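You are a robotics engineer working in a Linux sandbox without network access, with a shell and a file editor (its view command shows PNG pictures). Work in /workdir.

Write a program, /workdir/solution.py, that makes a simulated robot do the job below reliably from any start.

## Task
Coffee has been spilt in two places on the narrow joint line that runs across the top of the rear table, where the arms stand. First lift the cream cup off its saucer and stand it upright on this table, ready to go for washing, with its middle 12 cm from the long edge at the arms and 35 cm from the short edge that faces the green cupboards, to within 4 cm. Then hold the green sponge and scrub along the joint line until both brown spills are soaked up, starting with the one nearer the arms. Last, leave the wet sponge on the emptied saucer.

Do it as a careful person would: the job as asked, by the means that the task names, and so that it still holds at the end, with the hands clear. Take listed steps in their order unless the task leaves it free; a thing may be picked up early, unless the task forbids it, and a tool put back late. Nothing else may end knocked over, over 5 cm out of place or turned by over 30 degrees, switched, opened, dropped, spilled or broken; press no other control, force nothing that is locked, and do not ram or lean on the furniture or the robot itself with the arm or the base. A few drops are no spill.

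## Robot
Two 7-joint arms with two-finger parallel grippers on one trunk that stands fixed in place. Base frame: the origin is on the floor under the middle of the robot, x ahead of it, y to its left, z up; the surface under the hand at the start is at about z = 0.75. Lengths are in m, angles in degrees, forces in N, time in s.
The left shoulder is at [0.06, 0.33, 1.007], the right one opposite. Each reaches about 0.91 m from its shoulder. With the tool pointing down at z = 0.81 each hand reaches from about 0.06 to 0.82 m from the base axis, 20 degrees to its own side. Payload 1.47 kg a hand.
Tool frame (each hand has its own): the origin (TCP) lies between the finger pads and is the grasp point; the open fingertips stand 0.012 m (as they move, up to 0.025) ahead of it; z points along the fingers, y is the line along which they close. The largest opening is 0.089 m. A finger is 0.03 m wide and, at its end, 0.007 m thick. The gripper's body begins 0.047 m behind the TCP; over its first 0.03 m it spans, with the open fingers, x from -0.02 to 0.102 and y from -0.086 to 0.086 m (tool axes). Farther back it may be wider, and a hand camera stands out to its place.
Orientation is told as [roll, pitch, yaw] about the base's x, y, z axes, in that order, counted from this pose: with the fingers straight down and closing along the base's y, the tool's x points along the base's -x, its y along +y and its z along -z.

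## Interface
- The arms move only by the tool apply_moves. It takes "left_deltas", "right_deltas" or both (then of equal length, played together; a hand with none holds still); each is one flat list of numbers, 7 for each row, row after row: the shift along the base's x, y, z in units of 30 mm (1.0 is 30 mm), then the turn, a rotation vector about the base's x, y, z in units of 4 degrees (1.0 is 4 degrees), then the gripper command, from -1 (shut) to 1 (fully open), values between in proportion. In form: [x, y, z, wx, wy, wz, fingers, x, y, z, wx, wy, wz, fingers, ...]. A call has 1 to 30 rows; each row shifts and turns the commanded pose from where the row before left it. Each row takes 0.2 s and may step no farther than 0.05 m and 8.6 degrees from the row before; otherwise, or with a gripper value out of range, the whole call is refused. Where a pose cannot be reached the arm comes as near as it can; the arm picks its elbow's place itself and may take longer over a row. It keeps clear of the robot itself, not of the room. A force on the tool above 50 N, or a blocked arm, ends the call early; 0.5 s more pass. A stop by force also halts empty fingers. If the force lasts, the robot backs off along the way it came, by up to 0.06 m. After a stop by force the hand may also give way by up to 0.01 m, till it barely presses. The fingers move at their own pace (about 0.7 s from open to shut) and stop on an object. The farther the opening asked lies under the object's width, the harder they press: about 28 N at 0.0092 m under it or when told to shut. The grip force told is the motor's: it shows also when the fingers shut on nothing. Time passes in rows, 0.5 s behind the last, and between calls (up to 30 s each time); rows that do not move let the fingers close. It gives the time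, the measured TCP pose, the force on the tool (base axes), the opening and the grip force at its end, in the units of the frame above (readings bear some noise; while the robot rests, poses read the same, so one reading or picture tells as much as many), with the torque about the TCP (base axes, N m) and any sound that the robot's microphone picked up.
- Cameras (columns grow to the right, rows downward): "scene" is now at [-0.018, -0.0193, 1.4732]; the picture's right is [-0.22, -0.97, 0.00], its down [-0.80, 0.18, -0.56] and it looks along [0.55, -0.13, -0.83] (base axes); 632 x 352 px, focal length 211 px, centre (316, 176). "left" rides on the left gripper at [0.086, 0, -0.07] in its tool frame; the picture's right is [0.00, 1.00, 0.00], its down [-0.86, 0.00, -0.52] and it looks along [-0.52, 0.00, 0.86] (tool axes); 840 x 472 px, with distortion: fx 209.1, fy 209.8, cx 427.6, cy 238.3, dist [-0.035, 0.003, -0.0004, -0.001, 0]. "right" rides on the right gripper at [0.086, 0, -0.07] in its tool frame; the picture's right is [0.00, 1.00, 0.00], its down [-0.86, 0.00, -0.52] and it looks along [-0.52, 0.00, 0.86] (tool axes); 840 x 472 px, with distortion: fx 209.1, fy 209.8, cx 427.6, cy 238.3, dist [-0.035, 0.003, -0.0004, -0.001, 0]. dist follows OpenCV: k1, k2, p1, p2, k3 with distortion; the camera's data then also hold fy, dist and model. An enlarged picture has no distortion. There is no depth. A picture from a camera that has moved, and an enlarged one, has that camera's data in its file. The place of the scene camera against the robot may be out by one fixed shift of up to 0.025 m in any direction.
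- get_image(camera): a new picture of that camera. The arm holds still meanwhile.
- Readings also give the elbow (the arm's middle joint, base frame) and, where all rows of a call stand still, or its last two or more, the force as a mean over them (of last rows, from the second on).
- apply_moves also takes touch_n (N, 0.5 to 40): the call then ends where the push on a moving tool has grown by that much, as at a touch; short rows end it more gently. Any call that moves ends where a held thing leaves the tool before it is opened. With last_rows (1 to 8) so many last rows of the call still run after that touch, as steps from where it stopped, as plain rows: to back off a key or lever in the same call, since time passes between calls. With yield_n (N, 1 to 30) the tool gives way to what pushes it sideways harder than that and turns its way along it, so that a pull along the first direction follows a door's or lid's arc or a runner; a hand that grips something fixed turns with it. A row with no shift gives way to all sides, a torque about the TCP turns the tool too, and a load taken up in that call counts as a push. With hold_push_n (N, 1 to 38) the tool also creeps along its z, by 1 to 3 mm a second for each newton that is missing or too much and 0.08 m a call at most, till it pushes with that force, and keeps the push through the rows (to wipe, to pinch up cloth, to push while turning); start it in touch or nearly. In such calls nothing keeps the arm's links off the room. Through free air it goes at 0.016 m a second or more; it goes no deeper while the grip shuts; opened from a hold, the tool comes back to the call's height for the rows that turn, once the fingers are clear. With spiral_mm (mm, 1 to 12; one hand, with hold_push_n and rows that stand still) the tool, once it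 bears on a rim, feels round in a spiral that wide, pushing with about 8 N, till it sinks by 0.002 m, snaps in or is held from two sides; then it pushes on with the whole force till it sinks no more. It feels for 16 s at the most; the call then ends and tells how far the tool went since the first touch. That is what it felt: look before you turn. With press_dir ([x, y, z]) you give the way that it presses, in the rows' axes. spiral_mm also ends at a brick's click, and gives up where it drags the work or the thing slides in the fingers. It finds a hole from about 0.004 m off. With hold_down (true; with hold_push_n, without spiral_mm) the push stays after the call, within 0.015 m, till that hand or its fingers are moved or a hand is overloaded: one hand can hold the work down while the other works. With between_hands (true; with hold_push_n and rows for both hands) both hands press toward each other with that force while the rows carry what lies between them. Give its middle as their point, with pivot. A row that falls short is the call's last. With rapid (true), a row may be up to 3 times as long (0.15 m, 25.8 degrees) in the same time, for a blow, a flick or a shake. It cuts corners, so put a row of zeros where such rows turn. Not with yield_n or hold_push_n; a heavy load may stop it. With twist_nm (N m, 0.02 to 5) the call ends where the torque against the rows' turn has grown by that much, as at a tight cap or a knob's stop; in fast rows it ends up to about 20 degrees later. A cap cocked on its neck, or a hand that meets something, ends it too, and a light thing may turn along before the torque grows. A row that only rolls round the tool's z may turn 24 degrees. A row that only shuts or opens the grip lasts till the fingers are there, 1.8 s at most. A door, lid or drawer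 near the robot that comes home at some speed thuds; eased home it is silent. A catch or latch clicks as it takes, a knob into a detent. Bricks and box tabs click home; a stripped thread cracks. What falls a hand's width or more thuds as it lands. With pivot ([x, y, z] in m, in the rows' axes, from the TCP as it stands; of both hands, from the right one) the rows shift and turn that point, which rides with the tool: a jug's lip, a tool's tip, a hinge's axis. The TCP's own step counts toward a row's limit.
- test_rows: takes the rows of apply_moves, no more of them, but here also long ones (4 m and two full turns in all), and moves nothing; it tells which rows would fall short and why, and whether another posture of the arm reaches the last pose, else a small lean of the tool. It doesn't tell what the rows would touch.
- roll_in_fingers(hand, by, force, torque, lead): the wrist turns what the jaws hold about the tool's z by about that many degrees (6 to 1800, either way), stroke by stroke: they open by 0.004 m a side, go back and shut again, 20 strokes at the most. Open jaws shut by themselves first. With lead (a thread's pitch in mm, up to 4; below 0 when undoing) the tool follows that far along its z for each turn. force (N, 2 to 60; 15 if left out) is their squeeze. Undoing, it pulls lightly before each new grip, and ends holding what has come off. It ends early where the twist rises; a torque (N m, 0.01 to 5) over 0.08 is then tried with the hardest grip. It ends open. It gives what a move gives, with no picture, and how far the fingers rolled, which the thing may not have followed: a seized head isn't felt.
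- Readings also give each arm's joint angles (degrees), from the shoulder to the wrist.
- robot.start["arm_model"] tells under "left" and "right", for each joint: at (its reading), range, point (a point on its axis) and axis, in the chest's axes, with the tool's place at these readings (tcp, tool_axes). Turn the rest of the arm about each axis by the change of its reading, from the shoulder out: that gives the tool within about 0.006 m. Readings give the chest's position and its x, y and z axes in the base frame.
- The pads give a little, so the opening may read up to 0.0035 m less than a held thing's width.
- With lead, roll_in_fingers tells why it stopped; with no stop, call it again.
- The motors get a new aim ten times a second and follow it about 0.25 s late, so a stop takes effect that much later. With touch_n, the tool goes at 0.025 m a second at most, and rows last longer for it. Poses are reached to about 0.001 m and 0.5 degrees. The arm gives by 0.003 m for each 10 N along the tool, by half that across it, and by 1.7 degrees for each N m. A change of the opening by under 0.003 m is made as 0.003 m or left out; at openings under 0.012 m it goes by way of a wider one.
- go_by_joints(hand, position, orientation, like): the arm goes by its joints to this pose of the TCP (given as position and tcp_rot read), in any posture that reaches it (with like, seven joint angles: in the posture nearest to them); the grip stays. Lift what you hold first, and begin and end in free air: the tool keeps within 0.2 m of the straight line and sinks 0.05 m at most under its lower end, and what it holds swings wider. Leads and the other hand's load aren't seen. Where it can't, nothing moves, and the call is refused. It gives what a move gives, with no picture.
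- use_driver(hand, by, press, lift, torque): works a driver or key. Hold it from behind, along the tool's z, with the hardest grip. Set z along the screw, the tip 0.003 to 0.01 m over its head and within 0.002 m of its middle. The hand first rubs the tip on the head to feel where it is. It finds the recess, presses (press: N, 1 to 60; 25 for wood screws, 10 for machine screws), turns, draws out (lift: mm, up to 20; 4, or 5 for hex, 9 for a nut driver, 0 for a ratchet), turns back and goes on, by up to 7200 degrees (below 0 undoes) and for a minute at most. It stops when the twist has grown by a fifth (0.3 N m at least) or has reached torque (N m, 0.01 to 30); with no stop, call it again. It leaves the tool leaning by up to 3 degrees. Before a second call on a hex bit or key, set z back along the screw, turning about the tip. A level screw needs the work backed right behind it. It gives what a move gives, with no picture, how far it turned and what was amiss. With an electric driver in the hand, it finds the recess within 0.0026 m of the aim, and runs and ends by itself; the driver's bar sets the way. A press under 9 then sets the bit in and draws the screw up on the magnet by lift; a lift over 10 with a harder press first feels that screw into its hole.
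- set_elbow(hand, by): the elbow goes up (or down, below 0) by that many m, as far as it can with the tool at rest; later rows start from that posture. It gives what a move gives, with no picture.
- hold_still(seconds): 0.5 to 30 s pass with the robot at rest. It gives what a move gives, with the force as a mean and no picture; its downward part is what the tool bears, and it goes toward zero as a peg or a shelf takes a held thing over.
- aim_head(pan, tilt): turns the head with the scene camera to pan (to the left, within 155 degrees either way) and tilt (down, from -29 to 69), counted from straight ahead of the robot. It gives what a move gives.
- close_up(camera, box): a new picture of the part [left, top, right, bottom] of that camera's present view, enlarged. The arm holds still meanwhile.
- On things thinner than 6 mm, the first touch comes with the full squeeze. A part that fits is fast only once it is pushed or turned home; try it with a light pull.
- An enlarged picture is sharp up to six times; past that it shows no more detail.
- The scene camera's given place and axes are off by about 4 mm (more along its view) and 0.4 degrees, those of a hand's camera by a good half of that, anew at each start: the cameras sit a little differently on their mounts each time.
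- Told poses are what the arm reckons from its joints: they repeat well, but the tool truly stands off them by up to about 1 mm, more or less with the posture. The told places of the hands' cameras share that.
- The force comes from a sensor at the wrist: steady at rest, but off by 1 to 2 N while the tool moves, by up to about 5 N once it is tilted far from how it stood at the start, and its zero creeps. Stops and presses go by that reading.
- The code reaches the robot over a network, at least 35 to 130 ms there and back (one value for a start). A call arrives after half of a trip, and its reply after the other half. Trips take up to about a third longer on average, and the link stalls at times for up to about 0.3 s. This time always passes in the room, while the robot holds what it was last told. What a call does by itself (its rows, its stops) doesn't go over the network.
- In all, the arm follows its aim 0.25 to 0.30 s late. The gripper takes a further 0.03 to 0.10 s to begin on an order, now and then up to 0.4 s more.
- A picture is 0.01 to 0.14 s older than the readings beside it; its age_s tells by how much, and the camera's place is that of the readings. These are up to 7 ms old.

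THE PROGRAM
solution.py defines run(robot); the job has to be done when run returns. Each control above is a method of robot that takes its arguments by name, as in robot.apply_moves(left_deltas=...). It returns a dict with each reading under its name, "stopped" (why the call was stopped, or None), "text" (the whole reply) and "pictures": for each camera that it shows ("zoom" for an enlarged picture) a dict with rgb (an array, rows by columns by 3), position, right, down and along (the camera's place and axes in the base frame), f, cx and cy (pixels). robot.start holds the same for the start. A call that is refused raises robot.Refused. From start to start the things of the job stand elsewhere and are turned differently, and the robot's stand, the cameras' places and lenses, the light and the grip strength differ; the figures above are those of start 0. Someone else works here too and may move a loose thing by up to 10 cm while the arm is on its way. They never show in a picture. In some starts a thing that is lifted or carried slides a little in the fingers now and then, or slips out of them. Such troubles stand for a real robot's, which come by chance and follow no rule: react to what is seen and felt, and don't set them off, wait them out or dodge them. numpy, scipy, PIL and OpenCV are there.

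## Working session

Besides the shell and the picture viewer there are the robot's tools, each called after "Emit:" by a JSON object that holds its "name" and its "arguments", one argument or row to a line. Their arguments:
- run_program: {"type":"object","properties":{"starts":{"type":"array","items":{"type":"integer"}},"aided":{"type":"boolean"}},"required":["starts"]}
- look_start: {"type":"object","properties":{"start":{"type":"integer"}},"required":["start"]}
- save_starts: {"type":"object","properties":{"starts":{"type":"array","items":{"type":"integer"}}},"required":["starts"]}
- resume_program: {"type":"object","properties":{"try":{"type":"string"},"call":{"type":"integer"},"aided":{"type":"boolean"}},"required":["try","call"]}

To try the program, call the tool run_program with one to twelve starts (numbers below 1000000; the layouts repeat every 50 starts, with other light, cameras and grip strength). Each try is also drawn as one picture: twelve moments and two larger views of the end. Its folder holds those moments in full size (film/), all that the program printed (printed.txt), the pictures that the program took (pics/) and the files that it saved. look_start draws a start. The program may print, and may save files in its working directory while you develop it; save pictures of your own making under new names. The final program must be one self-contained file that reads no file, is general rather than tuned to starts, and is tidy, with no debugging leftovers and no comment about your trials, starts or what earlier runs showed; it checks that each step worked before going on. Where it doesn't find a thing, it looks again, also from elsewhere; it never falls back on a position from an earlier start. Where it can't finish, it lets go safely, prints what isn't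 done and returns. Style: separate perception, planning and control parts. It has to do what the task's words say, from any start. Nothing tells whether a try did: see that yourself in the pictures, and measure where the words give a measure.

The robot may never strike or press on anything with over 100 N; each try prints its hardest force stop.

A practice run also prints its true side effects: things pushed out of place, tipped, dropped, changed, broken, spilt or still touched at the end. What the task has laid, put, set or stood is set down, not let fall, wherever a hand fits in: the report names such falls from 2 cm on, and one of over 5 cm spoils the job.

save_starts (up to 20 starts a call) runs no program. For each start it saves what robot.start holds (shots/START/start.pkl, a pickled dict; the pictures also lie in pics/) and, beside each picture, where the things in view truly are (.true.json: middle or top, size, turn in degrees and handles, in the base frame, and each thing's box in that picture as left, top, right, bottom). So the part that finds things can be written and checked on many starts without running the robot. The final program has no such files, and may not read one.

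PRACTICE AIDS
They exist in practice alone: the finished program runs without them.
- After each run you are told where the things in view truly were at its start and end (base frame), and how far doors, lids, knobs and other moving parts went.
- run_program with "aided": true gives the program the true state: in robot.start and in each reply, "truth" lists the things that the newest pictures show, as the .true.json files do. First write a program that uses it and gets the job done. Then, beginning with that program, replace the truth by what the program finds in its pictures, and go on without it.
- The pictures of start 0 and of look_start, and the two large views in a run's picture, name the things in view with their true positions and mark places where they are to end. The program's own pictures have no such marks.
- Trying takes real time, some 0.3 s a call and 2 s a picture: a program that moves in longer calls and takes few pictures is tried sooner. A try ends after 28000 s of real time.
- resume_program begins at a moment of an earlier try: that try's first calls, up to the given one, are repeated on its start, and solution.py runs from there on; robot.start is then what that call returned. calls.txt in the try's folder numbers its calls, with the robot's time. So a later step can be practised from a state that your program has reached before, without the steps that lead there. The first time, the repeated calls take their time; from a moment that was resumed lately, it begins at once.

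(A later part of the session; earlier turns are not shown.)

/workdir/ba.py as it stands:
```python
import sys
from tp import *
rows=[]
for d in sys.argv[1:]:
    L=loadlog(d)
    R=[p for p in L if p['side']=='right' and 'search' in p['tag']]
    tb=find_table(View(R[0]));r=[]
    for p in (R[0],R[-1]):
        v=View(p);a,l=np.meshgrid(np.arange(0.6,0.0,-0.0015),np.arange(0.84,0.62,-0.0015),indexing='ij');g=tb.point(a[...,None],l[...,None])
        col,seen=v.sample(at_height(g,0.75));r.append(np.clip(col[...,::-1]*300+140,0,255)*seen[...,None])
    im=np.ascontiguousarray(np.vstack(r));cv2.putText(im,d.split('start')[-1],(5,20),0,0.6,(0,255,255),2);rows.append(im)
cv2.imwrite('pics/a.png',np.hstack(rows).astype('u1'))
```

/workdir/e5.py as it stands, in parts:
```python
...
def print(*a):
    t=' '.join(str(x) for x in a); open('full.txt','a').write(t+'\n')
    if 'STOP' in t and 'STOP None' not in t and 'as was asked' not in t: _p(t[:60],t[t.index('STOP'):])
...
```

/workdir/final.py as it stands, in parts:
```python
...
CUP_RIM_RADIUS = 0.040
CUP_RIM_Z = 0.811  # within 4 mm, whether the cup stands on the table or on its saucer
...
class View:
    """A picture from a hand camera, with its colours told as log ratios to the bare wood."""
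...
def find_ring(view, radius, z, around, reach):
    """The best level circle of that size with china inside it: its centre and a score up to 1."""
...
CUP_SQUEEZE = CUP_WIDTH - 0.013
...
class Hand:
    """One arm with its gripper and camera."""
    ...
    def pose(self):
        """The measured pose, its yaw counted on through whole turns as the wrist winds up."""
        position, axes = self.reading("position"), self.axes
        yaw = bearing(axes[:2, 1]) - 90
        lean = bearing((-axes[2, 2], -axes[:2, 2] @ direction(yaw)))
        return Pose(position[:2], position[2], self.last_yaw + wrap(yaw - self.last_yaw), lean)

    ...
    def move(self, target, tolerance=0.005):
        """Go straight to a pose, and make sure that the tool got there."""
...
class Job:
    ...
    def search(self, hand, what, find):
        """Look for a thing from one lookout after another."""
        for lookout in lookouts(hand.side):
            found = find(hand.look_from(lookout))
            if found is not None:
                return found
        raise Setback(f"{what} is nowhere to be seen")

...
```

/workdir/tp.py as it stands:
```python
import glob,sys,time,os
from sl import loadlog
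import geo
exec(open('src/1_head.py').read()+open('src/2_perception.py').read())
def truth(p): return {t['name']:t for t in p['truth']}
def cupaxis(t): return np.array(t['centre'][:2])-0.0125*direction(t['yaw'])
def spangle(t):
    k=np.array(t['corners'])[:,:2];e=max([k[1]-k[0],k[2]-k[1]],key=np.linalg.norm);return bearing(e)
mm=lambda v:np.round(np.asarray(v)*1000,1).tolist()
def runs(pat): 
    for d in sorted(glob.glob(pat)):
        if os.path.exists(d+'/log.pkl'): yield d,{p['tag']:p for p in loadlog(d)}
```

Emit:
{"name": "run_program", "arguments": {
  "starts": [51,55,57,60,61,62,63,64,65,66,67,69],
  "aided": true
}}

```text
start 51: the program ran to its end; ended at 200 s after 118 calls; force stops 0; side effects: none; picture: runs/022_start51/film.png
truly, at the start (base frame, m): coffee cup middle [0.52, -0.033, 0.783], turned -55.0 degrees; rear table top [0.607, 0.2, 0.75], turned 90.0 degrees; sponge middle [0.353, 0.032, 0.766]; saucer middle [0.513, -0.023, 0.76], turned 90.0 degrees; glasses case lid middle [0.504, -0.178, 0.779], turned to -0.0 degrees (shut 0.0, open 95.0); glasses case middle [0.504, -0.178, 0.759], turned 114.0 degrees; glass pebble middle [0.368, 0.439, 0.753], turned 90.0 degrees
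truly, at the end (base frame, m): coffee cup middle [0.368, -0.181, 0.778], turned -52.0 degrees; rear table top [0.607, 0.2, 0.75], turned 90.0 degrees; sponge middle [0.516, -0.025, 0.778]; saucer middle [0.513, -0.023, 0.76], turned 90.0 degrees; plastic wrapping film middle [0.508, 0.58, 0.754], its own corners [[0.669, 0.526, 0.758], [0.592, 0.73, 0.754], [0.354, 0.624, 0.762], [0.425, 0.471, 0.782]], 90% lying open; glasses case lid middle [0.504, -0.178, 0.779], turned to -0.0 degrees (shut 0.0, open 95.0); glasses case middle [0.504, -0.178, 0.759], turned 114.0 degrees
truly, parts that move: glasses case lid turns from 0 (shut) to 95 (open) degrees: -0 at the start, -0 to -0 on the way, -0 at the end
Setback: the cup slipped out of the fingers.
Done: the cup is at its place, both spills are soaked up and the sponge is on the saucer.

start 55: the program ran to its end; ended at 144 s after 82 calls; force stops 0; side effects: none; picture: runs/022_start55/film.png
truly, at the start (base frame, m): coffee cup middle [0.679, -0.032, 0.783], turned -55.0 degrees; rear table top [0.607, 0.2, 0.75], turned 90.0 degrees; sponge middle [0.291, 0.099, 0.766]; saucer middle [0.672, -0.023, 0.76], turned 90.0 degrees; silk tulip middle [0.795, -0.362, 0.762], turned -88.0 degrees
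truly, at the end (base frame, m): coffee cup middle [0.369, -0.185, 0.778], turned -55.0 degrees; rear table top [0.607, 0.2, 0.75], turned 90.0 degrees; sponge middle [0.672, -0.023, 0.778]; saucer middle [0.672, -0.023, 0.76], turned 90.0 degrees; plastic wrapping film middle [0.508, 0.58, 0.754], its own corners [[0.669, 0.526, 0.758], [0.592, 0.73, 0.754], [0.354, 0.624, 0.762], [0.425, 0.471, 0.782]], 90% lying open
truly, parts that move: glasses case lid turns from 0 (shut) to 95 (open) degrees: -0 at the start, -0 to -0 on the way, -0 at the end; small easel prop leg turns from 0 (shut) to 39 (open) degrees: 38.9 at the start, 38.9 to 38.9 on the way, 38.9 at the end
Done: the cup is at its place, both spills are soaked up and the sponge is on the saucer.

start 57: the program ran to its end; ended at 145 s after 80 calls; force stops 0; side effects: none; picture: runs/022_start57/film.png
truly, at the start (base frame, m): coffee cup middle [0.517, -0.033, 0.783], turned -55.0 degrees; rear table top [0.607, 0.2, 0.75], turned 90.0 degrees; sponge middle [0.378, -0.053, 0.766]; saucer middle [0.51, -0.023, 0.76], turned 90.0 degrees; glasses case lid middle [0.502, -0.178, 0.779], turned to -0.0 degrees (shut 0.0, open 95.0); glasses case middle [0.502, -0.178, 0.759], turned 114.0 degrees; glass pebble middle [0.369, 0.439, 0.753], turned 90.0 degrees
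truly, at the end (base frame, m): coffee cup middle [0.367, -0.181, 0.778], turned -55.0 degrees; rear table top [0.607, 0.2, 0.75], turned 90.0 degrees; sponge middle [0.514, -0.026, 0.778]; saucer middle [0.51, -0.023, 0.76], turned 90.0 degrees; plastic wrapping film middle [0.508, 0.58, 0.754], its own corners [[0.67, 0.526, 0.758], [0.592, 0.729, 0.754], [0.354, 0.624, 0.762], [0.425, 0.471, 0.782]], 90% lying open; glasses case lid middle [0.502, -0.178, 0.779], turned to -0.0 degrees (shut 0.0, open 95.0); glasses case middle [0.502, -0.178, 0.759], turned 114.0 degrees
truly, parts that move: glasses case lid turns from 0 (shut) to 95 (open) degrees: -0 at the start, -0 to -0 on the way, -0 at the end
Done: the cup is at its place, both spills are soaked up and the sponge is on the saucer.

start 60: the program ran to its end; ended at 148 s after 80 calls; force stops 0; side effects: none; picture: runs/022_start60/film.png
truly, at the start (base frame, m): coffee cup middle [0.566, -0.033, 0.783], turned -55.0 degrees; rear table top [0.607, 0.2, 0.75], turned 90.0 degrees; sponge middle [0.417, -0.022, 0.766]; saucer middle [0.559, -0.023, 0.76], turned 90.0 degrees; glasses case lid middle [0.55, -0.178, 0.779], turned to -0.0 degrees (shut 0.0, open 95.0); glasses case middle [0.55, -0.178, 0.759], turned 114.0 degrees
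truly, at the end (base frame, m): coffee cup middle [0.371, -0.178, 0.778], turned -55.0 degrees; rear table top [0.607, 0.2, 0.75], turned 90.0 degrees; sponge middle [0.56, -0.024, 0.778]; saucer middle [0.559, -0.023, 0.76], turned 90.0 degrees; plastic wrapping film middle [0.508, 0.58, 0.754], its own corners [[0.669, 0.526, 0.758], [0.592, 0.73, 0.754], [0.354, 0.624, 0.762], [0.425, 0.471, 0.782]], 90% lying open; glasses case lid middle [0.55, -0.178, 0.779], turned to -0.0 degrees (shut 0.0, open 95.0); glasses case middle [0.55, -0.178, 0.759], turned 114.0 degrees
truly, parts that move: glasses case lid turns from 0 (shut) to 95 (open) degrees: -0 at the start, -0 to -0 on the way, -0 at the end
Done: the cup is at its place, both spills are soaked up and the sponge is on the saucer.

start 61: the program ran to its end; ended at 149 s after 81 calls; force stops 0; side effects: none; picture: runs/022_start61/film.png
truly, at the start (base frame, m): coffee cup middle [0.654, 0.017, 0.783], turned -55.0 degrees; rear table top [0.557, 0.25, 0.75], turned 90.0 degrees; sponge middle [0.464, 0.257, 0.766]; saucer middle [0.647, 0.027, 0.76], turned 90.0 degrees; glasses case lid middle [0.639, -0.128, 0.779], turned to -0.0 degrees (shut 0.0, open 95.0); glasses case middle [0.639, -0.128, 0.759], turned 114.0 degrees; glass pebble middle [0.318, 0.489, 0.753], turned 90.0 degrees
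truly, at the end (base frame, m): coffee cup middle [0.32, -0.127, 0.778], turned -54.0 degrees; rear table top [0.557, 0.25, 0.75], turned 90.0 degrees; sponge middle [0.65, 0.025, 0.778]; saucer middle [0.647, 0.027, 0.76], turned 90.0 degrees; plastic wrapping film middle [0.458, 0.63, 0.754], its own corners [[0.619, 0.576, 0.758], [0.542, 0.78, 0.754], [0.304, 0.674, 0.762], [0.375, 0.521, 0.782]], 90% lying open
truly, parts that move: glasses case lid turns from 0 (shut) to 95 (open) degrees: -0 at the start, -0 to -0 on the way, -0 at the end; small easel prop leg turns from 0 (shut) to 39 (open) degrees: 38.9 at the start, 38.9 to 38.9 on the way, 38.9 at the end
Done: the cup is at its place, both spills are soaked up and the sponge is on the saucer.

start 62: the program ran to its end; ended at 213 s after 116 calls; force stops 0; side effects: none; picture: runs/022_start62/film.png
truly, at the start (base frame, m): coffee cup middle [0.598, -0.089, 0.783], turned -55.0 degrees; rear table top [0.557, 0.2, 0.75], turned 90.0 degrees; sponge middle [0.549, 0.074, 0.766]; saucer middle [0.591, -0.079, 0.76], turned 90.0 degrees; glasses case lid middle [0.583, -0.233, 0.779], turned to -0.0 degrees (shut 0.0, open 95.0); glasses case middle [0.583, -0.233, 0.759], turned 114.0 degrees; kitchen roll middle [0.819, 0.189, 0.862], turned 90.0 degrees; glass pebble middle [0.225, 0.435, 0.753], turned -110.0 degrees
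truly, at the end (base frame, m): coffee cup middle [0.317, -0.178, 0.778], turned -54.0 degrees; rear table top [0.557, 0.2, 0.75], turned 90.0 degrees; sponge middle [0.594, -0.082, 0.778]; saucer middle [0.591, -0.079, 0.76], turned 90.0 degrees; plastic wrapping film middle [0.458, 0.58, 0.754], its own corners [[0.619, 0.526, 0.758], [0.542, 0.73, 0.754], [0.304, 0.624, 0.762], [0.375, 0.471, 0.782]], 90% lying open; glasses case lid middle [0.583, -0.233, 0.779], turned to -0.0 degrees (shut 0.0, open 95.0); glasses case middle [0.583, -0.233, 0.759], turned 114.0 degrees
truly, parts that move: glasses case lid turns from 0 (shut) to 95 (open) degrees: -0 at the start, -0 to -0 on the way, -0 at the end; small easel prop leg turns from 0 (shut) to 39 (open) degrees: 38.9 at the start, 38.9 to 38.9 on the way, 38.9 at the end
Setback: the cup slipped out of the fingers.
Done: the cup is at its place, both spills are soaked up and the sponge is on the saucer.

start 63: the program ran to its end; ended at 146 s after 81 calls; force stops 0; side effects: none; picture: runs/022_start63/film.png
truly, at the start (base frame, m): coffee cup middle [0.566, 0.017, 0.783], turned -55.0 degrees; rear table top [0.657, 0.25, 0.75], turned 90.0 degrees; sponge middle [0.411, 0.098, 0.766]; saucer middle [0.559, 0.027, 0.76], turned 90.0 degrees; glasses case lid middle [0.55, -0.128, 0.779], turned to -0.0 degrees (shut 0.0, open 95.0); glasses case middle [0.55, -0.128, 0.759], turned 114.0 degrees; glass pebble middle [0.325, 0.485, 0.753], turned -110.0 degrees; glass pebble middle [0.367, 0.514, 0.753], turned 170.0 degrees
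truly, at the end (base frame, m): coffee cup middle [0.418, -0.13, 0.778], turned -55.0 degrees; rear table top [0.657, 0.25, 0.75], turned 90.0 degrees; sponge middle [0.563, 0.025, 0.778]; saucer middle [0.559, 0.027, 0.76], turned 90.0 degrees; plastic wrapping film middle [0.558, 0.63, 0.754], its own corners [[0.719, 0.576, 0.758], [0.642, 0.78, 0.754], [0.404, 0.674, 0.762], [0.475, 0.521, 0.782]], 90% lying open
truly, parts that move: glasses case lid turns from 0 (shut) to 95 (open) degrees: -0 at the start, -0 to -0 on the way, -0 at the end
Done: the cup is at its place, both spills are soaked up and the sponge is on the saucer.

start 64: the program ran to its end; ended at 148 s after 82 calls; force stops 0; side effects: none; picture: runs/022_start64/film.png
truly, at the start (base frame, m): coffee cup middle [0.542, 0.017, 0.783], turned -55.0 degrees; rear table top [0.557, 0.25, 0.75], turned 90.0 degrees; sponge middle [0.304, 0.107, 0.766]; saucer middle [0.535, 0.027, 0.76], turned 90.0 degrees; glasses case lid middle [0.527, -0.128, 0.779], turned to -0.0 degrees (shut 0.0, open 95.0); glasses case middle [0.527, -0.128, 0.759], turned 114.0 degrees; kitchen roll middle [0.819, 0.238, 0.862], turned 90.0 degrees
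truly, at the end (base frame, m): coffee cup middle [0.32, -0.129, 0.778], turned -55.0 degrees; rear table top [0.557, 0.25, 0.75], turned 90.0 degrees; sponge middle [0.539, 0.026, 0.778]; saucer middle [0.535, 0.027, 0.76], turned 90.0 degrees; plastic wrapping film middle [0.458, 0.63, 0.754], its own corners [[0.62, 0.576, 0.758], [0.542, 0.779, 0.754], [0.304, 0.674, 0.762], [0.375, 0.521, 0.782]], 90% lying open
truly, parts that move: glasses case lid turns from 0 (shut) to 95 (open) degrees: -0 at the start, -0 to -0 on the way, -0 at the end
Done: the cup is at its place, both spills are soaked up and the sponge is on the saucer.

start 65: the program ran to its end; ended at 143 s after 81 calls; force stops 0; side effects: none; picture: runs/022_start65/film.png
truly, at the start (base frame, m): coffee cup middle [0.533, -0.033, 0.783], turned -55.0 degrees; rear table top [0.607, 0.2, 0.75], turned 90.0 degrees; sponge middle [0.331, -0.009, 0.766]; saucer middle [0.526, -0.023, 0.76], turned 90.0 degrees; glasses case lid middle [0.517, -0.178, 0.779], turned to -0.0 degrees (shut 0.0, open 95.0); glasses case middle [0.517, -0.178, 0.759], turned 114.0 degrees; glass pebble middle [0.275, 0.435, 0.753], turned -110.0 degrees
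truly, at the end (base frame, m): coffee cup middle [0.367, -0.177, 0.778], turned -54.0 degrees; rear table top [0.607, 0.2, 0.75], turned 90.0 degrees; sponge middle [0.529, -0.026, 0.778]; saucer middle [0.526, -0.023, 0.76], turned 90.0 degrees; plastic wrapping film middle [0.508, 0.58, 0.754], its own corners [[0.669, 0.526, 0.758], [0.592, 0.73, 0.754], [0.354, 0.624, 0.762], [0.425, 0.471, 0.782]], 90% lying open; glasses case lid middle [0.517, -0.178, 0.779], turned to -0.0 degrees (shut 0.0, open 95.0); glasses case middle [0.517, -0.178, 0.759], turned 114.0 degrees
truly, parts that move: glasses case lid turns from 0 (shut) to 95 (open) degrees: -0 at the start, -0 to -0 on the way, -0 at the end
Done: the cup is at its place, both spills are soaked up and the sponge is on the saucer.

start 66: the program ran to its end; ended at 150 s after 83 calls; force stops 0; side effects: none; picture: runs/022_start66/film.png
truly, at the start (base frame, m): coffee cup middle [0.59, -0.033, 0.783], turned -55.0 degrees; rear table top [0.657, 0.2, 0.75], turned 90.0 degrees; sponge middle [0.373, -0.015, 0.766]; saucer middle [0.583, -0.023, 0.76], turned 90.0 degrees; glasses case lid middle [0.574, -0.178, 0.779], turned to -0.0 degrees (shut 0.0, open 95.0); glasses case middle [0.574, -0.178, 0.759], turned 114.0 degrees
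truly, at the end (base frame, m): coffee cup middle [0.419, -0.178, 0.778], turned -55.0 degrees; rear table top [0.657, 0.2, 0.75], turned 90.0 degrees; sponge middle [0.587, -0.025, 0.778]; saucer middle [0.583, -0.023, 0.76], turned 90.0 degrees; plastic wrapping film middle [0.558, 0.58, 0.754], its own corners [[0.719, 0.526, 0.758], [0.642, 0.73, 0.754], [0.404, 0.624, 0.762], [0.475, 0.471, 0.782]], 90% lying open; glasses case lid middle [0.574, -0.178, 0.779], turned to -0.0 degrees (shut 0.0, open 95.0)
truly, parts that move: glasses case lid turns from 0 (shut) to 95 (open) degrees: -0 at the start, -0 to -0 on the way, -0 at the end
Done: the cup is at its place, both spills are soaked up and the sponge is on the saucer.

start 67: the program ran to its end; ended at 217 s after 121 calls; force stops 0; side effects: none; picture: runs/022_start67/film.png
truly, at the start (base frame, m): coffee cup middle [0.542, -0.083, 0.783], turned -55.0 degrees; rear table top [0.557, 0.15, 0.75], turned 90.0 degrees; sponge middle [0.377, -0.051, 0.766]; saucer middle [0.535, -0.073, 0.76], turned 90.0 degrees; glasses case lid middle [0.526, -0.228, 0.779], turned to -0.0 degrees (shut 0.0, open 95.0); glasses case middle [0.526, -0.228, 0.759], turned 114.0 degrees; silk tulip middle [0.745, -0.412, 0.762], turned -88.0 degrees; dinner candle middle [0.82, -0.4, 0.761], turned 96.0 degrees; glass pebble middle [0.267, 0.414, 0.753], turned 170.0 degrees; glass pebble middle [0.226, 0.385, 0.753], turned -110.0 degrees; glass pebble middle [0.267, 0.454, 0.753], turned -70.0 degrees; kitchen roll middle [0.819, 0.139, 0.862], turned 90.0 degrees; plastic wrapping film middle [0.458, 0.53, 0.754], its own corners [[0.619, 0.476, 0.758], [0.542, 0.68, 0.754], [0.304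, 0.574, 0.762], [0.375, 0.421, 0.782]], 90% lying open
truly, at the end (base frame, m): coffee cup middle [0.32, -0.228, 0.778], turned -54.0 degrees; rear table top [0.557, 0.15, 0.75], turned 90.0 degrees; sponge middle [0.539, -0.076, 0.778]; saucer middle [0.535, -0.073, 0.76], turned 90.0 degrees; plastic wrapping film middle [0.458, 0.53, 0.754], its own corners [[0.619, 0.476, 0.758], [0.542, 0.68, 0.754], [0.304, 0.574, 0.762], [0.375, 0.421, 0.782]], 90% lying open; glasses case lid middle [0.526, -0.228, 0.779], turned to -0.0 degrees (shut 0.0, open 95.0); glasses case middle [0.526, -0.228, 0.759], turned 114.0 degrees
truly, parts that move: glasses case lid turns from 0 (shut) to 95 (open) degrees: -0 at the start, -0 to -0 on the way, -0 at the end
Setback: something lies at the cup's place.
Done: the cup is at its place, both spills are soaked up and the sponge is on the saucer.

start 69: the program ran to its end; ended at 147 s after 80 calls; force stops 0; side effects: none; picture: runs/022_start69/film.png
truly, at the start (base frame, m): coffee cup middle [0.594, -0.033, 0.783], turned -55.0 degrees; rear table top [0.607, 0.2, 0.75], turned 90.0 degrees; sponge middle [0.484, 0.135, 0.766]; saucer middle [0.587, -0.023, 0.76], turned 90.0 degrees; glasses case lid middle [0.578, -0.178, 0.779], turned to -0.0 degrees (shut 0.0, open 95.0); glasses case middle [0.578, -0.178, 0.759], turned 114.0 degrees
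truly, at the end (base frame, m): coffee cup middle [0.37, -0.181, 0.778], turned -55.0 degrees; rear table top [0.607, 0.2, 0.75], turned 90.0 degrees; sponge middle [0.59, -0.025, 0.778]; saucer middle [0.587, -0.023, 0.76], turned 90.0 degrees; plastic wrapping film middle [0.508, 0.58, 0.754], its own corners [[0.669, 0.526, 0.758], [0.592, 0.73, 0.754], [0.354, 0.624, 0.762], [0.425, 0.471, 0.782]], 90% lying open; glasses case lid middle [0.578, -0.178, 0.779], turned to -0.0 degrees (shut 0.0, open 95.0)
truly, parts that move: glasses case lid turns from 0 (shut) to 95 (open) degrees: -0 at the start, -0 to -0 on the way, -0 at the end
Done: the cup is at its place, both spills are soaked up and the sponge is on the saucer.
```

```bash
cd /workdir && f(){ sed -E 's/ J \[.*\] E \[[^]]*\]//; s/STOP stopped in row ([0-9]+) \((left|right) hand\): (.{30}).*/STOP \1 \3/; s/\(.sponge.*//' | cut -c1-210; }; for s in 67 51 62; do echo == $s; grep -n "take_cup/feel_to" runs/022_start$s/full.txt | head -1 | cut -d: -f1 | { read n; sed -n "$n,$((n+14))p" runs/022_start$s/full.txt | f; }; done
```

```text
== 67
t=31.4 right stand_cup_aside/move_cup/take_cup/feel_to [0.5339, -0.0762, 0.7936] [0.0, -0.3, 126.0] F [-0.2, 0.0, 0.3] w 0.0889 0.1 
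t=32.9 right move_cup/take_cup/grip/set_opening [0.5345, -0.0765, 0.7947] [0.0, 0.2, 125.9] F [0.1, 0.2, 1.1] w 0.0811 22.2 
t=33.9 right stand_cup_aside/move_cup/move [0.5338, -0.0766, 0.8243] [0.1, 0.1, 125.9] F [-0.1, 0.0, -1.2] w 0.0811 22.1 
t=35.9 right stand_cup_aside/move_cup/move [0.443, -0.1272, 0.8258] [0.0, -0.2, 126.0] F [0.3, 0.2, 0.5] w 0.0815 22.1 
t=38.5 right stand_cup_aside/move_cup/move [0.3121, -0.2201, 0.8253] [0.0, -0.2, 126.0] F [-0.1, 0.1, 0.0] w 0.0815 21.5 
t=39.9 right stand_cup_aside/move_cup/lower_to_rest/feel_to [0.3121, -0.2199, 0.8141] [0.1, -0.1, 126.0] F [-0.5, -0.5, 0.4] w 0.0815 21.6 STOP 4 the force on the tool changed 
t=40.9 right stand_cup_aside/move_cup/lower_to_rest/feel_to [0.3122, -0.22, 0.814] [0.3, -0.1, 126.0] F [0.2, -0.6, 0.7] w 0.0815 21.8 STOP 2 the force on the tool changed 
t=42.0 right stand_cup_aside/move_cup/move [0.3117, -0.2193, 0.8382] [-0.5, 0.2, 126.0] F [-0.2, 0.1, -1.4] w 0.0815 21.9 
t=45.6 right stand_cup_aside/move_cup/move [0.5337, -0.0759, 0.8381] [0.3, 0.0, 125.9] F [-0.1, 0.0, -1.6] w 0.0815 22.0 
t=47.4 right start_afresh/park/withdraw/feel_to [0.5344, -0.0764, 0.8191] [-0.1, 0.1, 126.0] F [-0.7, 0.0, 0.1] w 0.0815 21.7 STOP 6 the force on the tool changed 
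t=48.9 right start_afresh/park/withdraw/release/set_opening [0.5336, -0.0761, 0.8191] [-0.1, 0.1, 126.0] F [-0.4, 0.1, 0.0] w 0.0889 0.0 
t=49.9 right start_afresh/park/withdraw/rise_to/move [0.5337, -0.0763, 0.8797] [-0.1, 0.1, 126.0] F [0.1, 0.3, -0.1] w 0.0889 0.1 
t=53.6 right stand_cup_aside/start_afresh/park/move [0.3607, -0.4191, 1.0796] [0.1, 14.8, 179.9] F [0.0, 0.0, -0.3] w 0.0889 0.0 
t=56.6 left stand_cup_aside/start_afresh/park/move [0.3601, 0.4203, 1.0803] [0.3, 15.2, -180.0] F [0.4, -0.6, 0.3] w 0.0889 0.1 
t=59.4 right stand_cup_aside/see_to_fallen_cup/look_from/move [0.3201, -0.2102, 1.1001] [-0.1, 28.0, 179.9] F [0.0, 0.0, 0.0] w 0.0889 0.0 
== 51
t=30.7 right stand_cup_aside/move_cup/take_cup/feel_to [0.5112, -0.0194, 0.7946] [-0.1, 0.1, 127.0] F [0.0, 0.1, 0.2] w 0.0888 0.0 
t=32.1 right move_cup/take_cup/grip/set_opening [0.5116, -0.0194, 0.7951] [-0.1, 0.1, 127.0] F [0.7, -0.1, 0.9] w 0.0816 20.9 
t=33.1 right stand_cup_aside/move_cup/move [0.5121, -0.0193, 0.8258] [0.2, -0.3, 127.0] F [0.2, -0.1, -1.4] w 0.0812 21.4 
t=35.0 right stand_cup_aside/move_cup/move [0.4162, -0.0758, 0.8254] [0.1, -0.3, 127.1] F [-0.2, 0.1, -1.3] w 0.0812 20.7 
t=36.6 right stand_cup_aside/move_cup/move [0.3688, -0.1549, 0.8253] [-0.3, 0.0, 127.0] F [-0.3, -0.2, -0.1] w 0.0688 0.1 STOP 6 the held thing left the tool; 
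t=38.0 right start_afresh/park/withdraw/release/set_opening [0.3685, -0.1552, 0.8249] [-0.4, 0.0, 127.0] F [-0.2, 0.0, 0.1] w 0.0888 0.0 
t=39.0 right start_afresh/park/withdraw/rise_to/move [0.3689, -0.1547, 0.8797] [0.0, 0.1, 127.1] F [-0.3, 0.1, -0.3] w 0.0888 0.1 
t=41.3 right stand_cup_aside/start_afresh/park/move [0.3591, -0.4203, 1.0806] [-0.2, 15.0, 179.9] F [0.0, 0.0, -0.2] w 0.0888 0.1 
t=43.5 left stand_cup_aside/start_afresh/park/move [0.3595, 0.4197, 1.0804] [0.2, 15.2, 179.8] F [-0.4, -0.2, -0.4] w 0.0888 0.1 
t=46.3 right stand_cup_aside/see_to_fallen_cup/look_from/move [0.3201, -0.2098, 1.1006] [0.2, 28.1, -179.9] F [0.0, -0.7, -0.6] w 0.0888 0.2 
LOOK right 7_stand_cup_aside/see_to_fallen_cup/look_from/look [('coffee', [0.394, -0.136, 0.778], 0), 
t=48.1 right stand_cup_aside/see_to_fallen_cup/look_from/move [0.4606, -0.0994, 1.0792] [-0.1, 29.8, -180.0] F [-0.1, -0.9, -0.9] w 0.0888 0.0 
LOOK right 8_stand_cup_aside/see_to_fallen_cup/look_from/look [('coffee', [0.394, -0.136, 0.778], 0), 
t=50.2 right stand_cup_aside/see_to_fallen_cup/look_from/move [0.2998, -0.3207, 1.1002] [-0.4, 16.3, -179.8] F [0.0, -0.5, -0.4] w 0.0888 0.1 
LOOK right 9_stand_cup_aside/see_to_fallen_cup/look_from/look [('coffee', [0.394, -0.136, 0.778], 0), 
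== 62
t=32.5 right stand_cup_aside/move_cup/take_cup/feel_to [0.5916, -0.0769, 0.7949] [-0.2, 0.0, 127.1] F [-0.1, 0.1, 0.2] w 0.0888 0.1 
t=34.2 right move_cup/take_cup/grip/set_opening [0.5914, -0.077, 0.795] [-0.2, 0.0, 127.1] F [-0.7, -0.3, 0.8] w 0.0816 28.3 
t=35.3 right stand_cup_aside/move_cup/move [0.5919, -0.0756, 0.8258] [0.3, 0.2, 127.1] F [-1.1, 0.0, 0.3] w 0.082 0.0 
t=37.0 right start_afresh/park/withdraw/release/set_opening [0.5922, -0.0761, 0.8261] [0.3, -0.2, 127.0] F [0.0, 0.2, 0.0] w 0.0888 0.1 
t=38.1 right start_afresh/park/withdraw/rise_to/move [0.5908, -0.0762, 0.8797] [0.0, -0.2, 127.0] F [0.4, 0.0, -0.1] w 0.0888 0.1 
t=41.2 right stand_cup_aside/start_afresh/park/move [0.3606, -0.4198, 1.0796] [-0.1, 15.2, -180.0] F [-0.1, 0.4, 0.0] w 0.0888 0.1 
t=43.5 left stand_cup_aside/start_afresh/park/move [0.3598, 0.4198, 1.0803] [-0.3, 14.9, 179.9] F [0.3, -0.2, -0.4] w 0.0888 0.1 
t=46.4 right stand_cup_aside/see_to_fallen_cup/look_from/move [0.3194, -0.2093, 1.1001] [0.0, 27.8, 179.8] F [0.1, 0.2, 0.1] w 0.0888 0.1 
LOOK right 7_stand_cup_aside/see_to_fallen_cup/look_from/look [('coffee', [0.6, -0.08, 0.783], 0), 
t=48.5 right stand_cup_aside/see_to_fallen_cup/look_from/move [0.4605, -0.1003, 1.0802] [-0.2, 30.0, -179.9] F [-0.1, 0.1, 0.1] w 0.0888 0.1 
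LOOK right 8_stand_cup_aside/see_to_fallen_cup/look_from/look [('coffee', [0.6, -0.08, 0.783], 0), 
t=50.8 right stand_cup_aside/see_to_fallen_cup/look_from/move [0.2998, -0.3201, 1.1] [-0.5, 16.5, -179.8] F [0.0, 0.3, 0.0] w 0.0888 0.0 
LOOK right 9_stand_cup_aside/see_to_fallen_cup/look_from/look [('coffee', [0.6, -0.08, 0.783], 0), 
t=59.0 right stand_cup_aside/see_to_fallen_cup/look_from/move [0.4767, -0.1233, 0.93] [0.5, 29.5, -154.1] F [0.4, 0.4, 0.3] w 0.0888 0.1 
LOOK right 10_stand_cup_aside/see_to_fallen_cup/look_from/look [('coffee', [0.6, -0.08, 0.783], 0), 
```

```bash
cd /workdir && python3 ba.py runs/022_start* 2>&1 | tail -3
```

```text
(no output)
```

View /workdir/runs/022_start67/film.png

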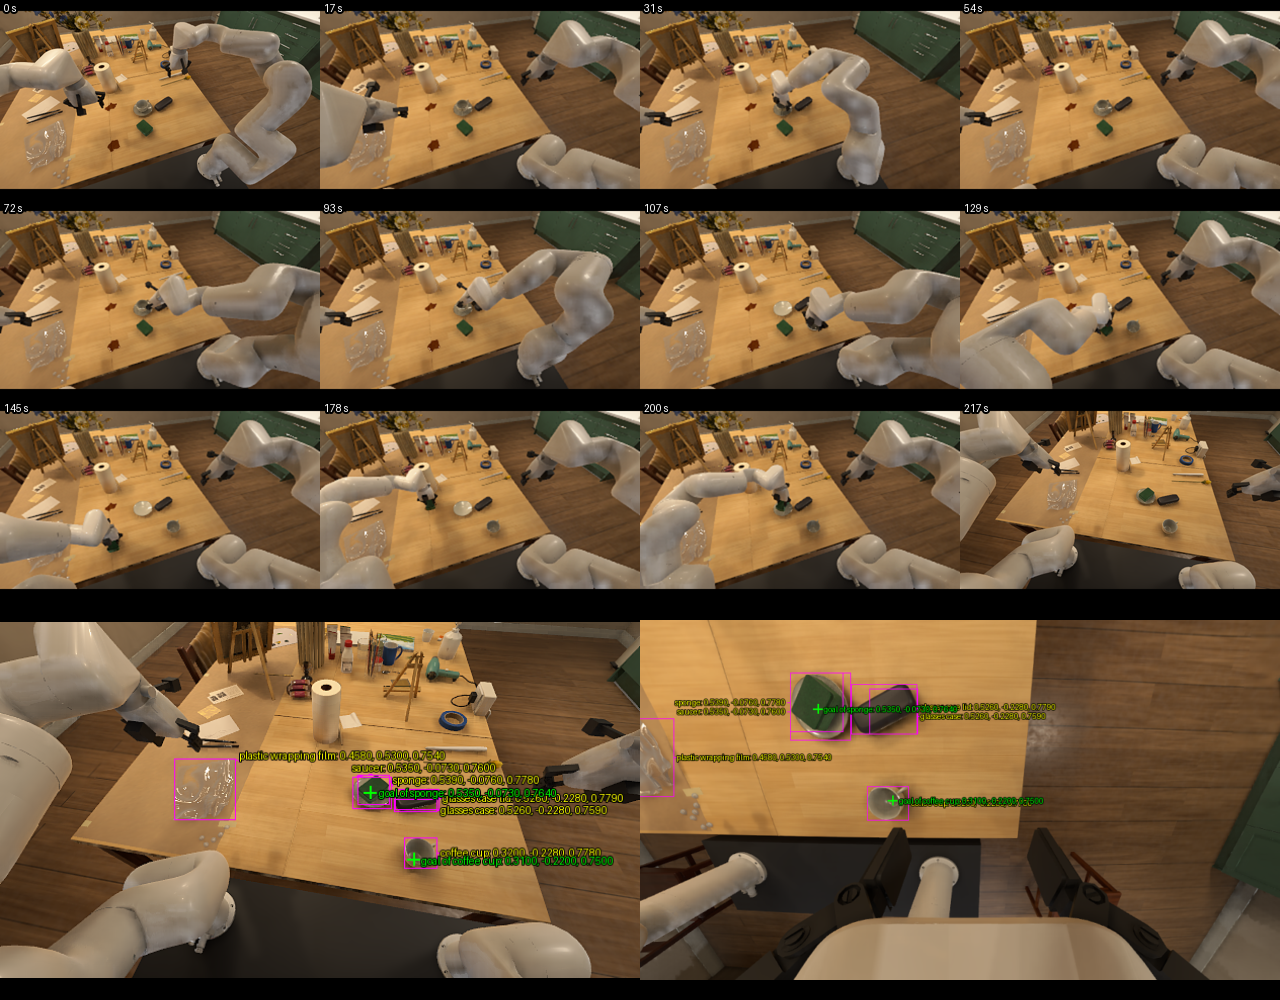

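```bash
cd /workdir && grep LOOK runs/022_start67/full.txt | sed -E 's/^LOOK (\w+) ([0-9]+)_\S+/\1 \2/' | head -18 | cut -c1-170; ls runs/022_start67/film runs/022_start67/pics | head -60 | tr '\n' ' '
```

```text
right 0 [('coffee', [0.542, -0.083, 0.783], 0), ('sponge', [0.377, -0.051, 0.766], None), ('saucer', [0.535, -0.073, 0.76], 0)]
right 1 [('coffee', [0.542, -0.083, 0.783], 0), ('sponge', [0.377, -0.051, 0.766], None), ('saucer', [0.535, -0.073, 0.76], 0)]
left 2 [('coffee', [0.542, -0.083, 0.783], 0), ('sponge', [0.377, -0.051, 0.766], None), ('saucer', [0.535, -0.073, 0.76], 0)]
right 3 [('coffee', [0.542, -0.083, 0.783], 0), ('sponge', [0.377, -0.051, 0.766], None), ('saucer', [0.535, -0.073, 0.76], 0)]
right 4 [('coffee', [0.542, -0.083, 0.783], 0), ('sponge', [0.377, -0.051, 0.766], None), ('saucer', [0.535, -0.073, 0.76], 0)]
right 5 [('coffee', [0.542, -0.083, 0.783], 0), ('sponge', [0.377, -0.051, 0.766], None), ('saucer', [0.535, -0.073, 0.76], 0)]
right 6 [('coffee', [0.542, -0.083, 0.783], 0), ('sponge', [0.377, -0.051, 0.766], None), ('saucer', [0.535, -0.073, 0.76], 0)]
right 7 [('coffee', [0.542, -0.083, 0.783], 0), ('sponge', [0.377, -0.051, 0.766], None), ('saucer', [0.535, -0.073, 0.76], 0)]
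right 8 [('coffee', [0.542, -0.083, 0.783], 0), ('sponge', [0.377, -0.051, 0.766], None), ('saucer', [0.535, -0.073, 0.76], 0)]
right 9 [('coffee', [0.542, -0.083, 0.783], 0), ('sponge', [0.377, -0.051, 0.766], None), ('saucer', [0.535, -0.073, 0.76], 0)]
right 10 [('coffee', [0.542, -0.083, 0.783], 0), ('sponge', [0.377, -0.051, 0.766], None), ('saucer', [0.535, -0.073, 0.76], 0)]
right 11 [('coffee', [0.542, -0.083, 0.783], 0), ('sponge', [0.377, -0.051, 0.766], None), ('saucer', [0.535, -0.073, 0.76], 0)]
right 12 [('coffee', [0.542, -0.083, 0.783], 0), ('sponge', [0.377, -0.051, 0.766], None), ('saucer', [0.535, -0.073, 0.76], 0)]
right 13 [('coffee', [0.542, -0.083, 0.783], 0), ('sponge', [0.377, -0.051, 0.766], None), ('saucer', [0.535, -0.073, 0.76], 0)]
right 14 [('coffee', [0.542, -0.083, 0.783], 0), ('sponge', [0.377, -0.051, 0.766], None), ('saucer', [0.535, -0.073, 0.76], 0)]
right 15 [('coffee', [0.542, -0.083, 0.783], 0), ('sponge', [0.377, -0.051, 0.766], None), ('saucer', [0.535, -0.073, 0.76], 0)]
right 16 [('coffee', [0.542, -0.083, 0.783], 0), ('sponge', [0.377, -0.051, 0.766], None), ('saucer', [0.535, -0.073, 0.76], 0)]
right 17 [('coffee', [0.542, -0.083, 0.783], 0), ('sponge', [0.377, -0.051, 0.766], None), ('saucer', [0.535, -0.073, 0.76], 0)]
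runs/022_start67/film: 00_0s.png 01_17s.png 02_31s.png 03_54s.png 04_72s.png 05_93s.png 06_107s.png 07_129s.png 08_145s.png 09_178s.png 10_200s.png 11_217s.png  runs/022_start67/pics: 000_left.json 000_left.png 000_right.json 000_right.png 000_scene.json 000_scene.png 007_right.json 007_right.png 009_right.json 009_right.png 013_left.json 013_left.png 016_right.json 016_right.png 017_right.json 017_right.png 020_right.json 020_right.png 022_right.json 022_right.png 046_right.json 046_right.png 048_right.json 048_right.png 050_right.json 050_right.png 053_right.json 053_right.png 055_right.json 055_right.png 057_right.json 057_right.png 059_right.json 059_right.png 065_right.json 065_right.png 066_right.json 066_right.png 069_right.json 069_right.png 071_right.json 071_right.png 086_right.json 086_right.png 090_left.json 
```

```bash
cd /workdir && sed -n 26,34p runs/022_start67/calls.txt | tr '\n' ';'; cat > /tmp/stub.py <<'EOF'

def run(robot):
    s=dict(robot.start)
    h=Hand(robot,'right',s);h.opening=CUP_SQUEEZE;h.load='cup'
    for dz in (0,0.01,0.02,0.03):
        h.move(replace(h.pose,z=0.814+dz))
        p=robot.get_image(camera='right')['pictures']['right']
        v=View(p,False)
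        c,sc=find_ring(v,CUP_RIM_RADIUS,CUP_RIM_Z,h.pose.xy,0.01)
        print(dz,h.pose.z,(c-h.pose.xy).round(4),round(sc,2))
EOF
cat final.py /tmp/stub.py > solution.py
```

```text
26 40.9 s apply_moves;27 42.0 s apply_moves;28 45.6 s apply_moves;29 47.4 s apply_moves;30 48.9 s apply_moves;31 49.9 s apply_moves;32 53.6 s apply_moves;33 55.8 s go_by_joints;34 56.6 s apply_moves;
```

View /workdir/pics/a.png

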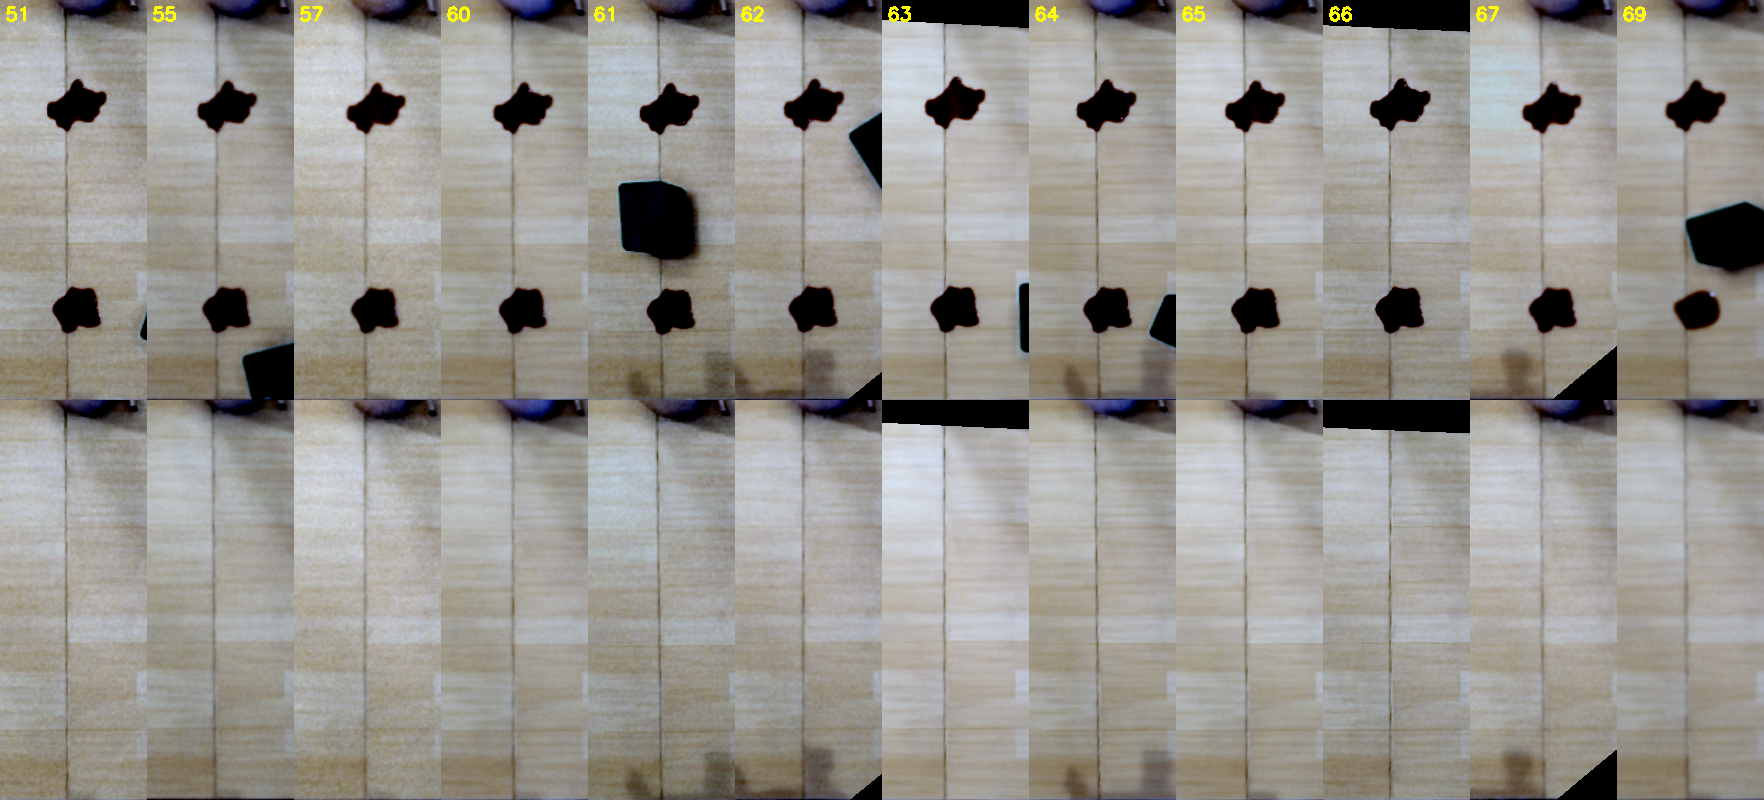

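Emit:
{"name": "resume_program", "arguments": {
  "try": "runs/022_start67",
  "call": 26
}}

```text
start 67: the program ran to its end; ended at 45 s after 8 calls; force stops 0; side effects: cup is still touched; picture: runs/023_start67/film.png
truly, at the start (base frame, m): coffee cup middle [0.542, -0.083, 0.783], turned -55.0 degrees; rear table top [0.557, 0.15, 0.75], turned 90.0 degrees; sponge middle [0.377, -0.051, 0.766]; saucer middle [0.535, -0.073, 0.76], turned 90.0 degrees; glasses case lid middle [0.526, -0.228, 0.779], turned to -0.0 degrees (shut 0.0, open 95.0); glasses case middle [0.526, -0.228, 0.759], turned 114.0 degrees; silk tulip middle [0.745, -0.412, 0.762], turned -88.0 degrees; dinner candle middle [0.82, -0.4, 0.761], turned 96.0 degrees; glass pebble middle [0.267, 0.414, 0.753], turned 170.0 degrees; glass pebble middle [0.226, 0.385, 0.753], turned -110.0 degrees; glass pebble middle [0.267, 0.454, 0.753], turned -70.0 degrees; kitchen roll middle [0.819, 0.139, 0.862], turned 90.0 degrees; plastic wrapping film middle [0.458, 0.53, 0.754], its own corners [[0.619, 0.476, 0.758], [0.542, 0.68, 0.754], [0.304, 0.574, 0.762], [0.375, 0.421, 0.782]], 90% lying open
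truly, at the end (base frame, m): coffee cup middle [0.32, -0.227, 0.809], turned -54.0 degrees; rear table top [0.557, 0.15, 0.75], turned 90.0 degrees; sponge middle [0.377, -0.051, 0.766]; saucer middle [0.535, -0.073, 0.76], turned 90.0 degrees; glasses case lid middle [0.526, -0.228, 0.779], turned to -0.0 degrees (shut 0.0, open 95.0); glasses case middle [0.526, -0.228, 0.759], turned 114.0 degrees; glass pebble middle [0.267, 0.414, 0.753], turned 170.0 degrees; glass pebble middle [0.267, 0.454, 0.753], turned -70.0 degrees; glass pebble middle [0.226, 0.385, 0.753], turned -110.0 degrees; plastic wrapping film middle [0.458, 0.53, 0.754], its own corners [[0.619, 0.476, 0.758], [0.542, 0.68, 0.754], [0.304, 0.574, 0.762], [0.375, 0.421, 0.782]], 90% lying open
truly, parts that move: glasses case lid turns from 0 (shut) to 95 (open) degrees: -0 at the start, -0 to -0 on the way, -0 at the end
0 0.8144 [ 0.002 -0.006] 0.71
0.01 0.8233 [-0.006  0.001] 0.66
0.02 0.834 [-0.008  0.005] 0.38
0.03 0.8442 [-0.008  0.006] 0.33
```

```bash
cd /workdir && python3 - <<'EOF'
import glob,re
for f in sorted(glob.glob('runs/0*/full.txt')):
    if int(f[5:8])<7: continue
    L=open(f).read().split('\n');out=[];g=None
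    for i,l in enumerate(L):
        m=re.search(r'^t=\S+ (\w+) (\S+) \[([^]]*)\].* w (\S+) (\S+)',l)
        if not m: continue
        z=float(m[3].split(',')[2])
        if m[1]=='right' and 'grip/set_opening' in m[2] and 'take_cup' in m[2]: g=z
        if m[1]=='right' and 'move_cup/lower_to_rest' in m[2] and 'lower_to_rest' not in L[i+1]: out.append('cup %.0f'%((z-g)*1000))
        if 'left the tool' in l or (m[1]=='right' and 'move_cup/move' in m[2] and float(m[5])<2 and float(m[4])<0.088): out.append('LOST '+m[1])
        if m[1]=='left' and 'scrub_once/lower_to_rest' in m[2] and 'lower_to_rest' not in L[i+1]: out.append('s%.0f'%((z-0.78)*1000))
    print(f[5:-9],' '.join(out),end=' | ')
EOF
```

```text
007_start0  | 007_start1  | 007_start11  | 007_start12  | 007_start2  | 007_start3  | 007_start5  | 007_start6  | 007_start7  | 007_start8  | Traceback (most recent call last):
  File "<stdin>", line 10, in <module>
TypeError: unsupported operand type(s) for -: 'float' and 'NoneType'
```

```bash
cd /workdir && python3 - <<'EOF'
import glob,re
for f in sorted(glob.glob('runs/0*/full.txt')):
    if int(f[5:8])<9: continue
    L=open(f).read().split('\n');out=[];g=None
    for i,l in enumerate(L):
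        m=re.search(r'^t=\S+ (\w+) (\S+) \[([^]]*)\].* w (\S+) (\S+)',l)
        if not m: continue
        z=float(m[3].split(',')[2])
        if m[1]=='right' and 'grip/set_opening' in m[2]: g=z
        if g and m[1]=='right' and 'cup/lower_to_rest' in m[2] and 'lower_to_rest' not in L[i+1]: out.append('c%.0f'%((z-g)*1000))
        if 'left the tool' in l: out.append('LOST'+m[1])
        if m[1]=='left' and 'once/lower_to_rest' in m[2] and 'lower_to_rest' not in L[i+1]: out.append('s%.0f'%((z-0.78)*1000))
    if out: print(f[5:-9].replace('_start','_'),' '.join(out),end=' | ')
EOF
```

```text
009_1 s9 s8 | 009_19 s9 s10 | 009_7 s7 s10 | 010_111 s8 s9 | 010_114 s9 s7 | 010_118 s13 s12 | 010_160 s9 s9 | 010_165 s9 s9 | 010_50 s8 s8 | 010_52 s9 s9 | 010_53 s11 s12 | 010_54 s13 s13 | 010_56 LOSTright s11 s11 | 010_58 s9 s8 | 010_59 s10 s10 | 011_3 s12 s12 | 011_4 LOSTright s12 s12 | 011_5 s10 s9 | 011_6 s11 s11 | 011_8 LOSTright | 018_0 c-5 s8 s8 | 018_11 c-5 c4 s7 s7 | 018_15 c-5 s7 s7 | 018_2 s8 s6 s6 | 018_3 s11 s13 | 018_4 c1 s13 s12 | 018_8 c-6 s9 s9 | 018_9 c-0 s9 s10 | 021_12 c7 s8 s8 s8 | 021_13 c0 s10 s10 | 021_16 c0 s10 s10 | 021_2 c0 s8 s9 s9 | 021_4 c0 s13 s13 s13 | 021_5 c-0 s9 s11 s10 | 021_6 c-5 s11 s9 s12 | 021_8 LOSTright c-0 s7 s7 s10 | 022_51 LOSTright c0 s9 s9 | 022_55 c-5 s11 s10 | 022_57 c-5 s7 s7 | 022_60 c-5 s7 s9 | 022_61 c-6 s9 s9 | 022_62 c-5 s9 s10 | 022_63 c-5 s7 s8 | 022_64 c-5 s9 s9 | 022_65 c-5 s10 s10 | 022_66 c-5 s9 s10 | 022_67 c19 c-5 s8 s9 | 022_69 c-5 s8 s8 | 
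```

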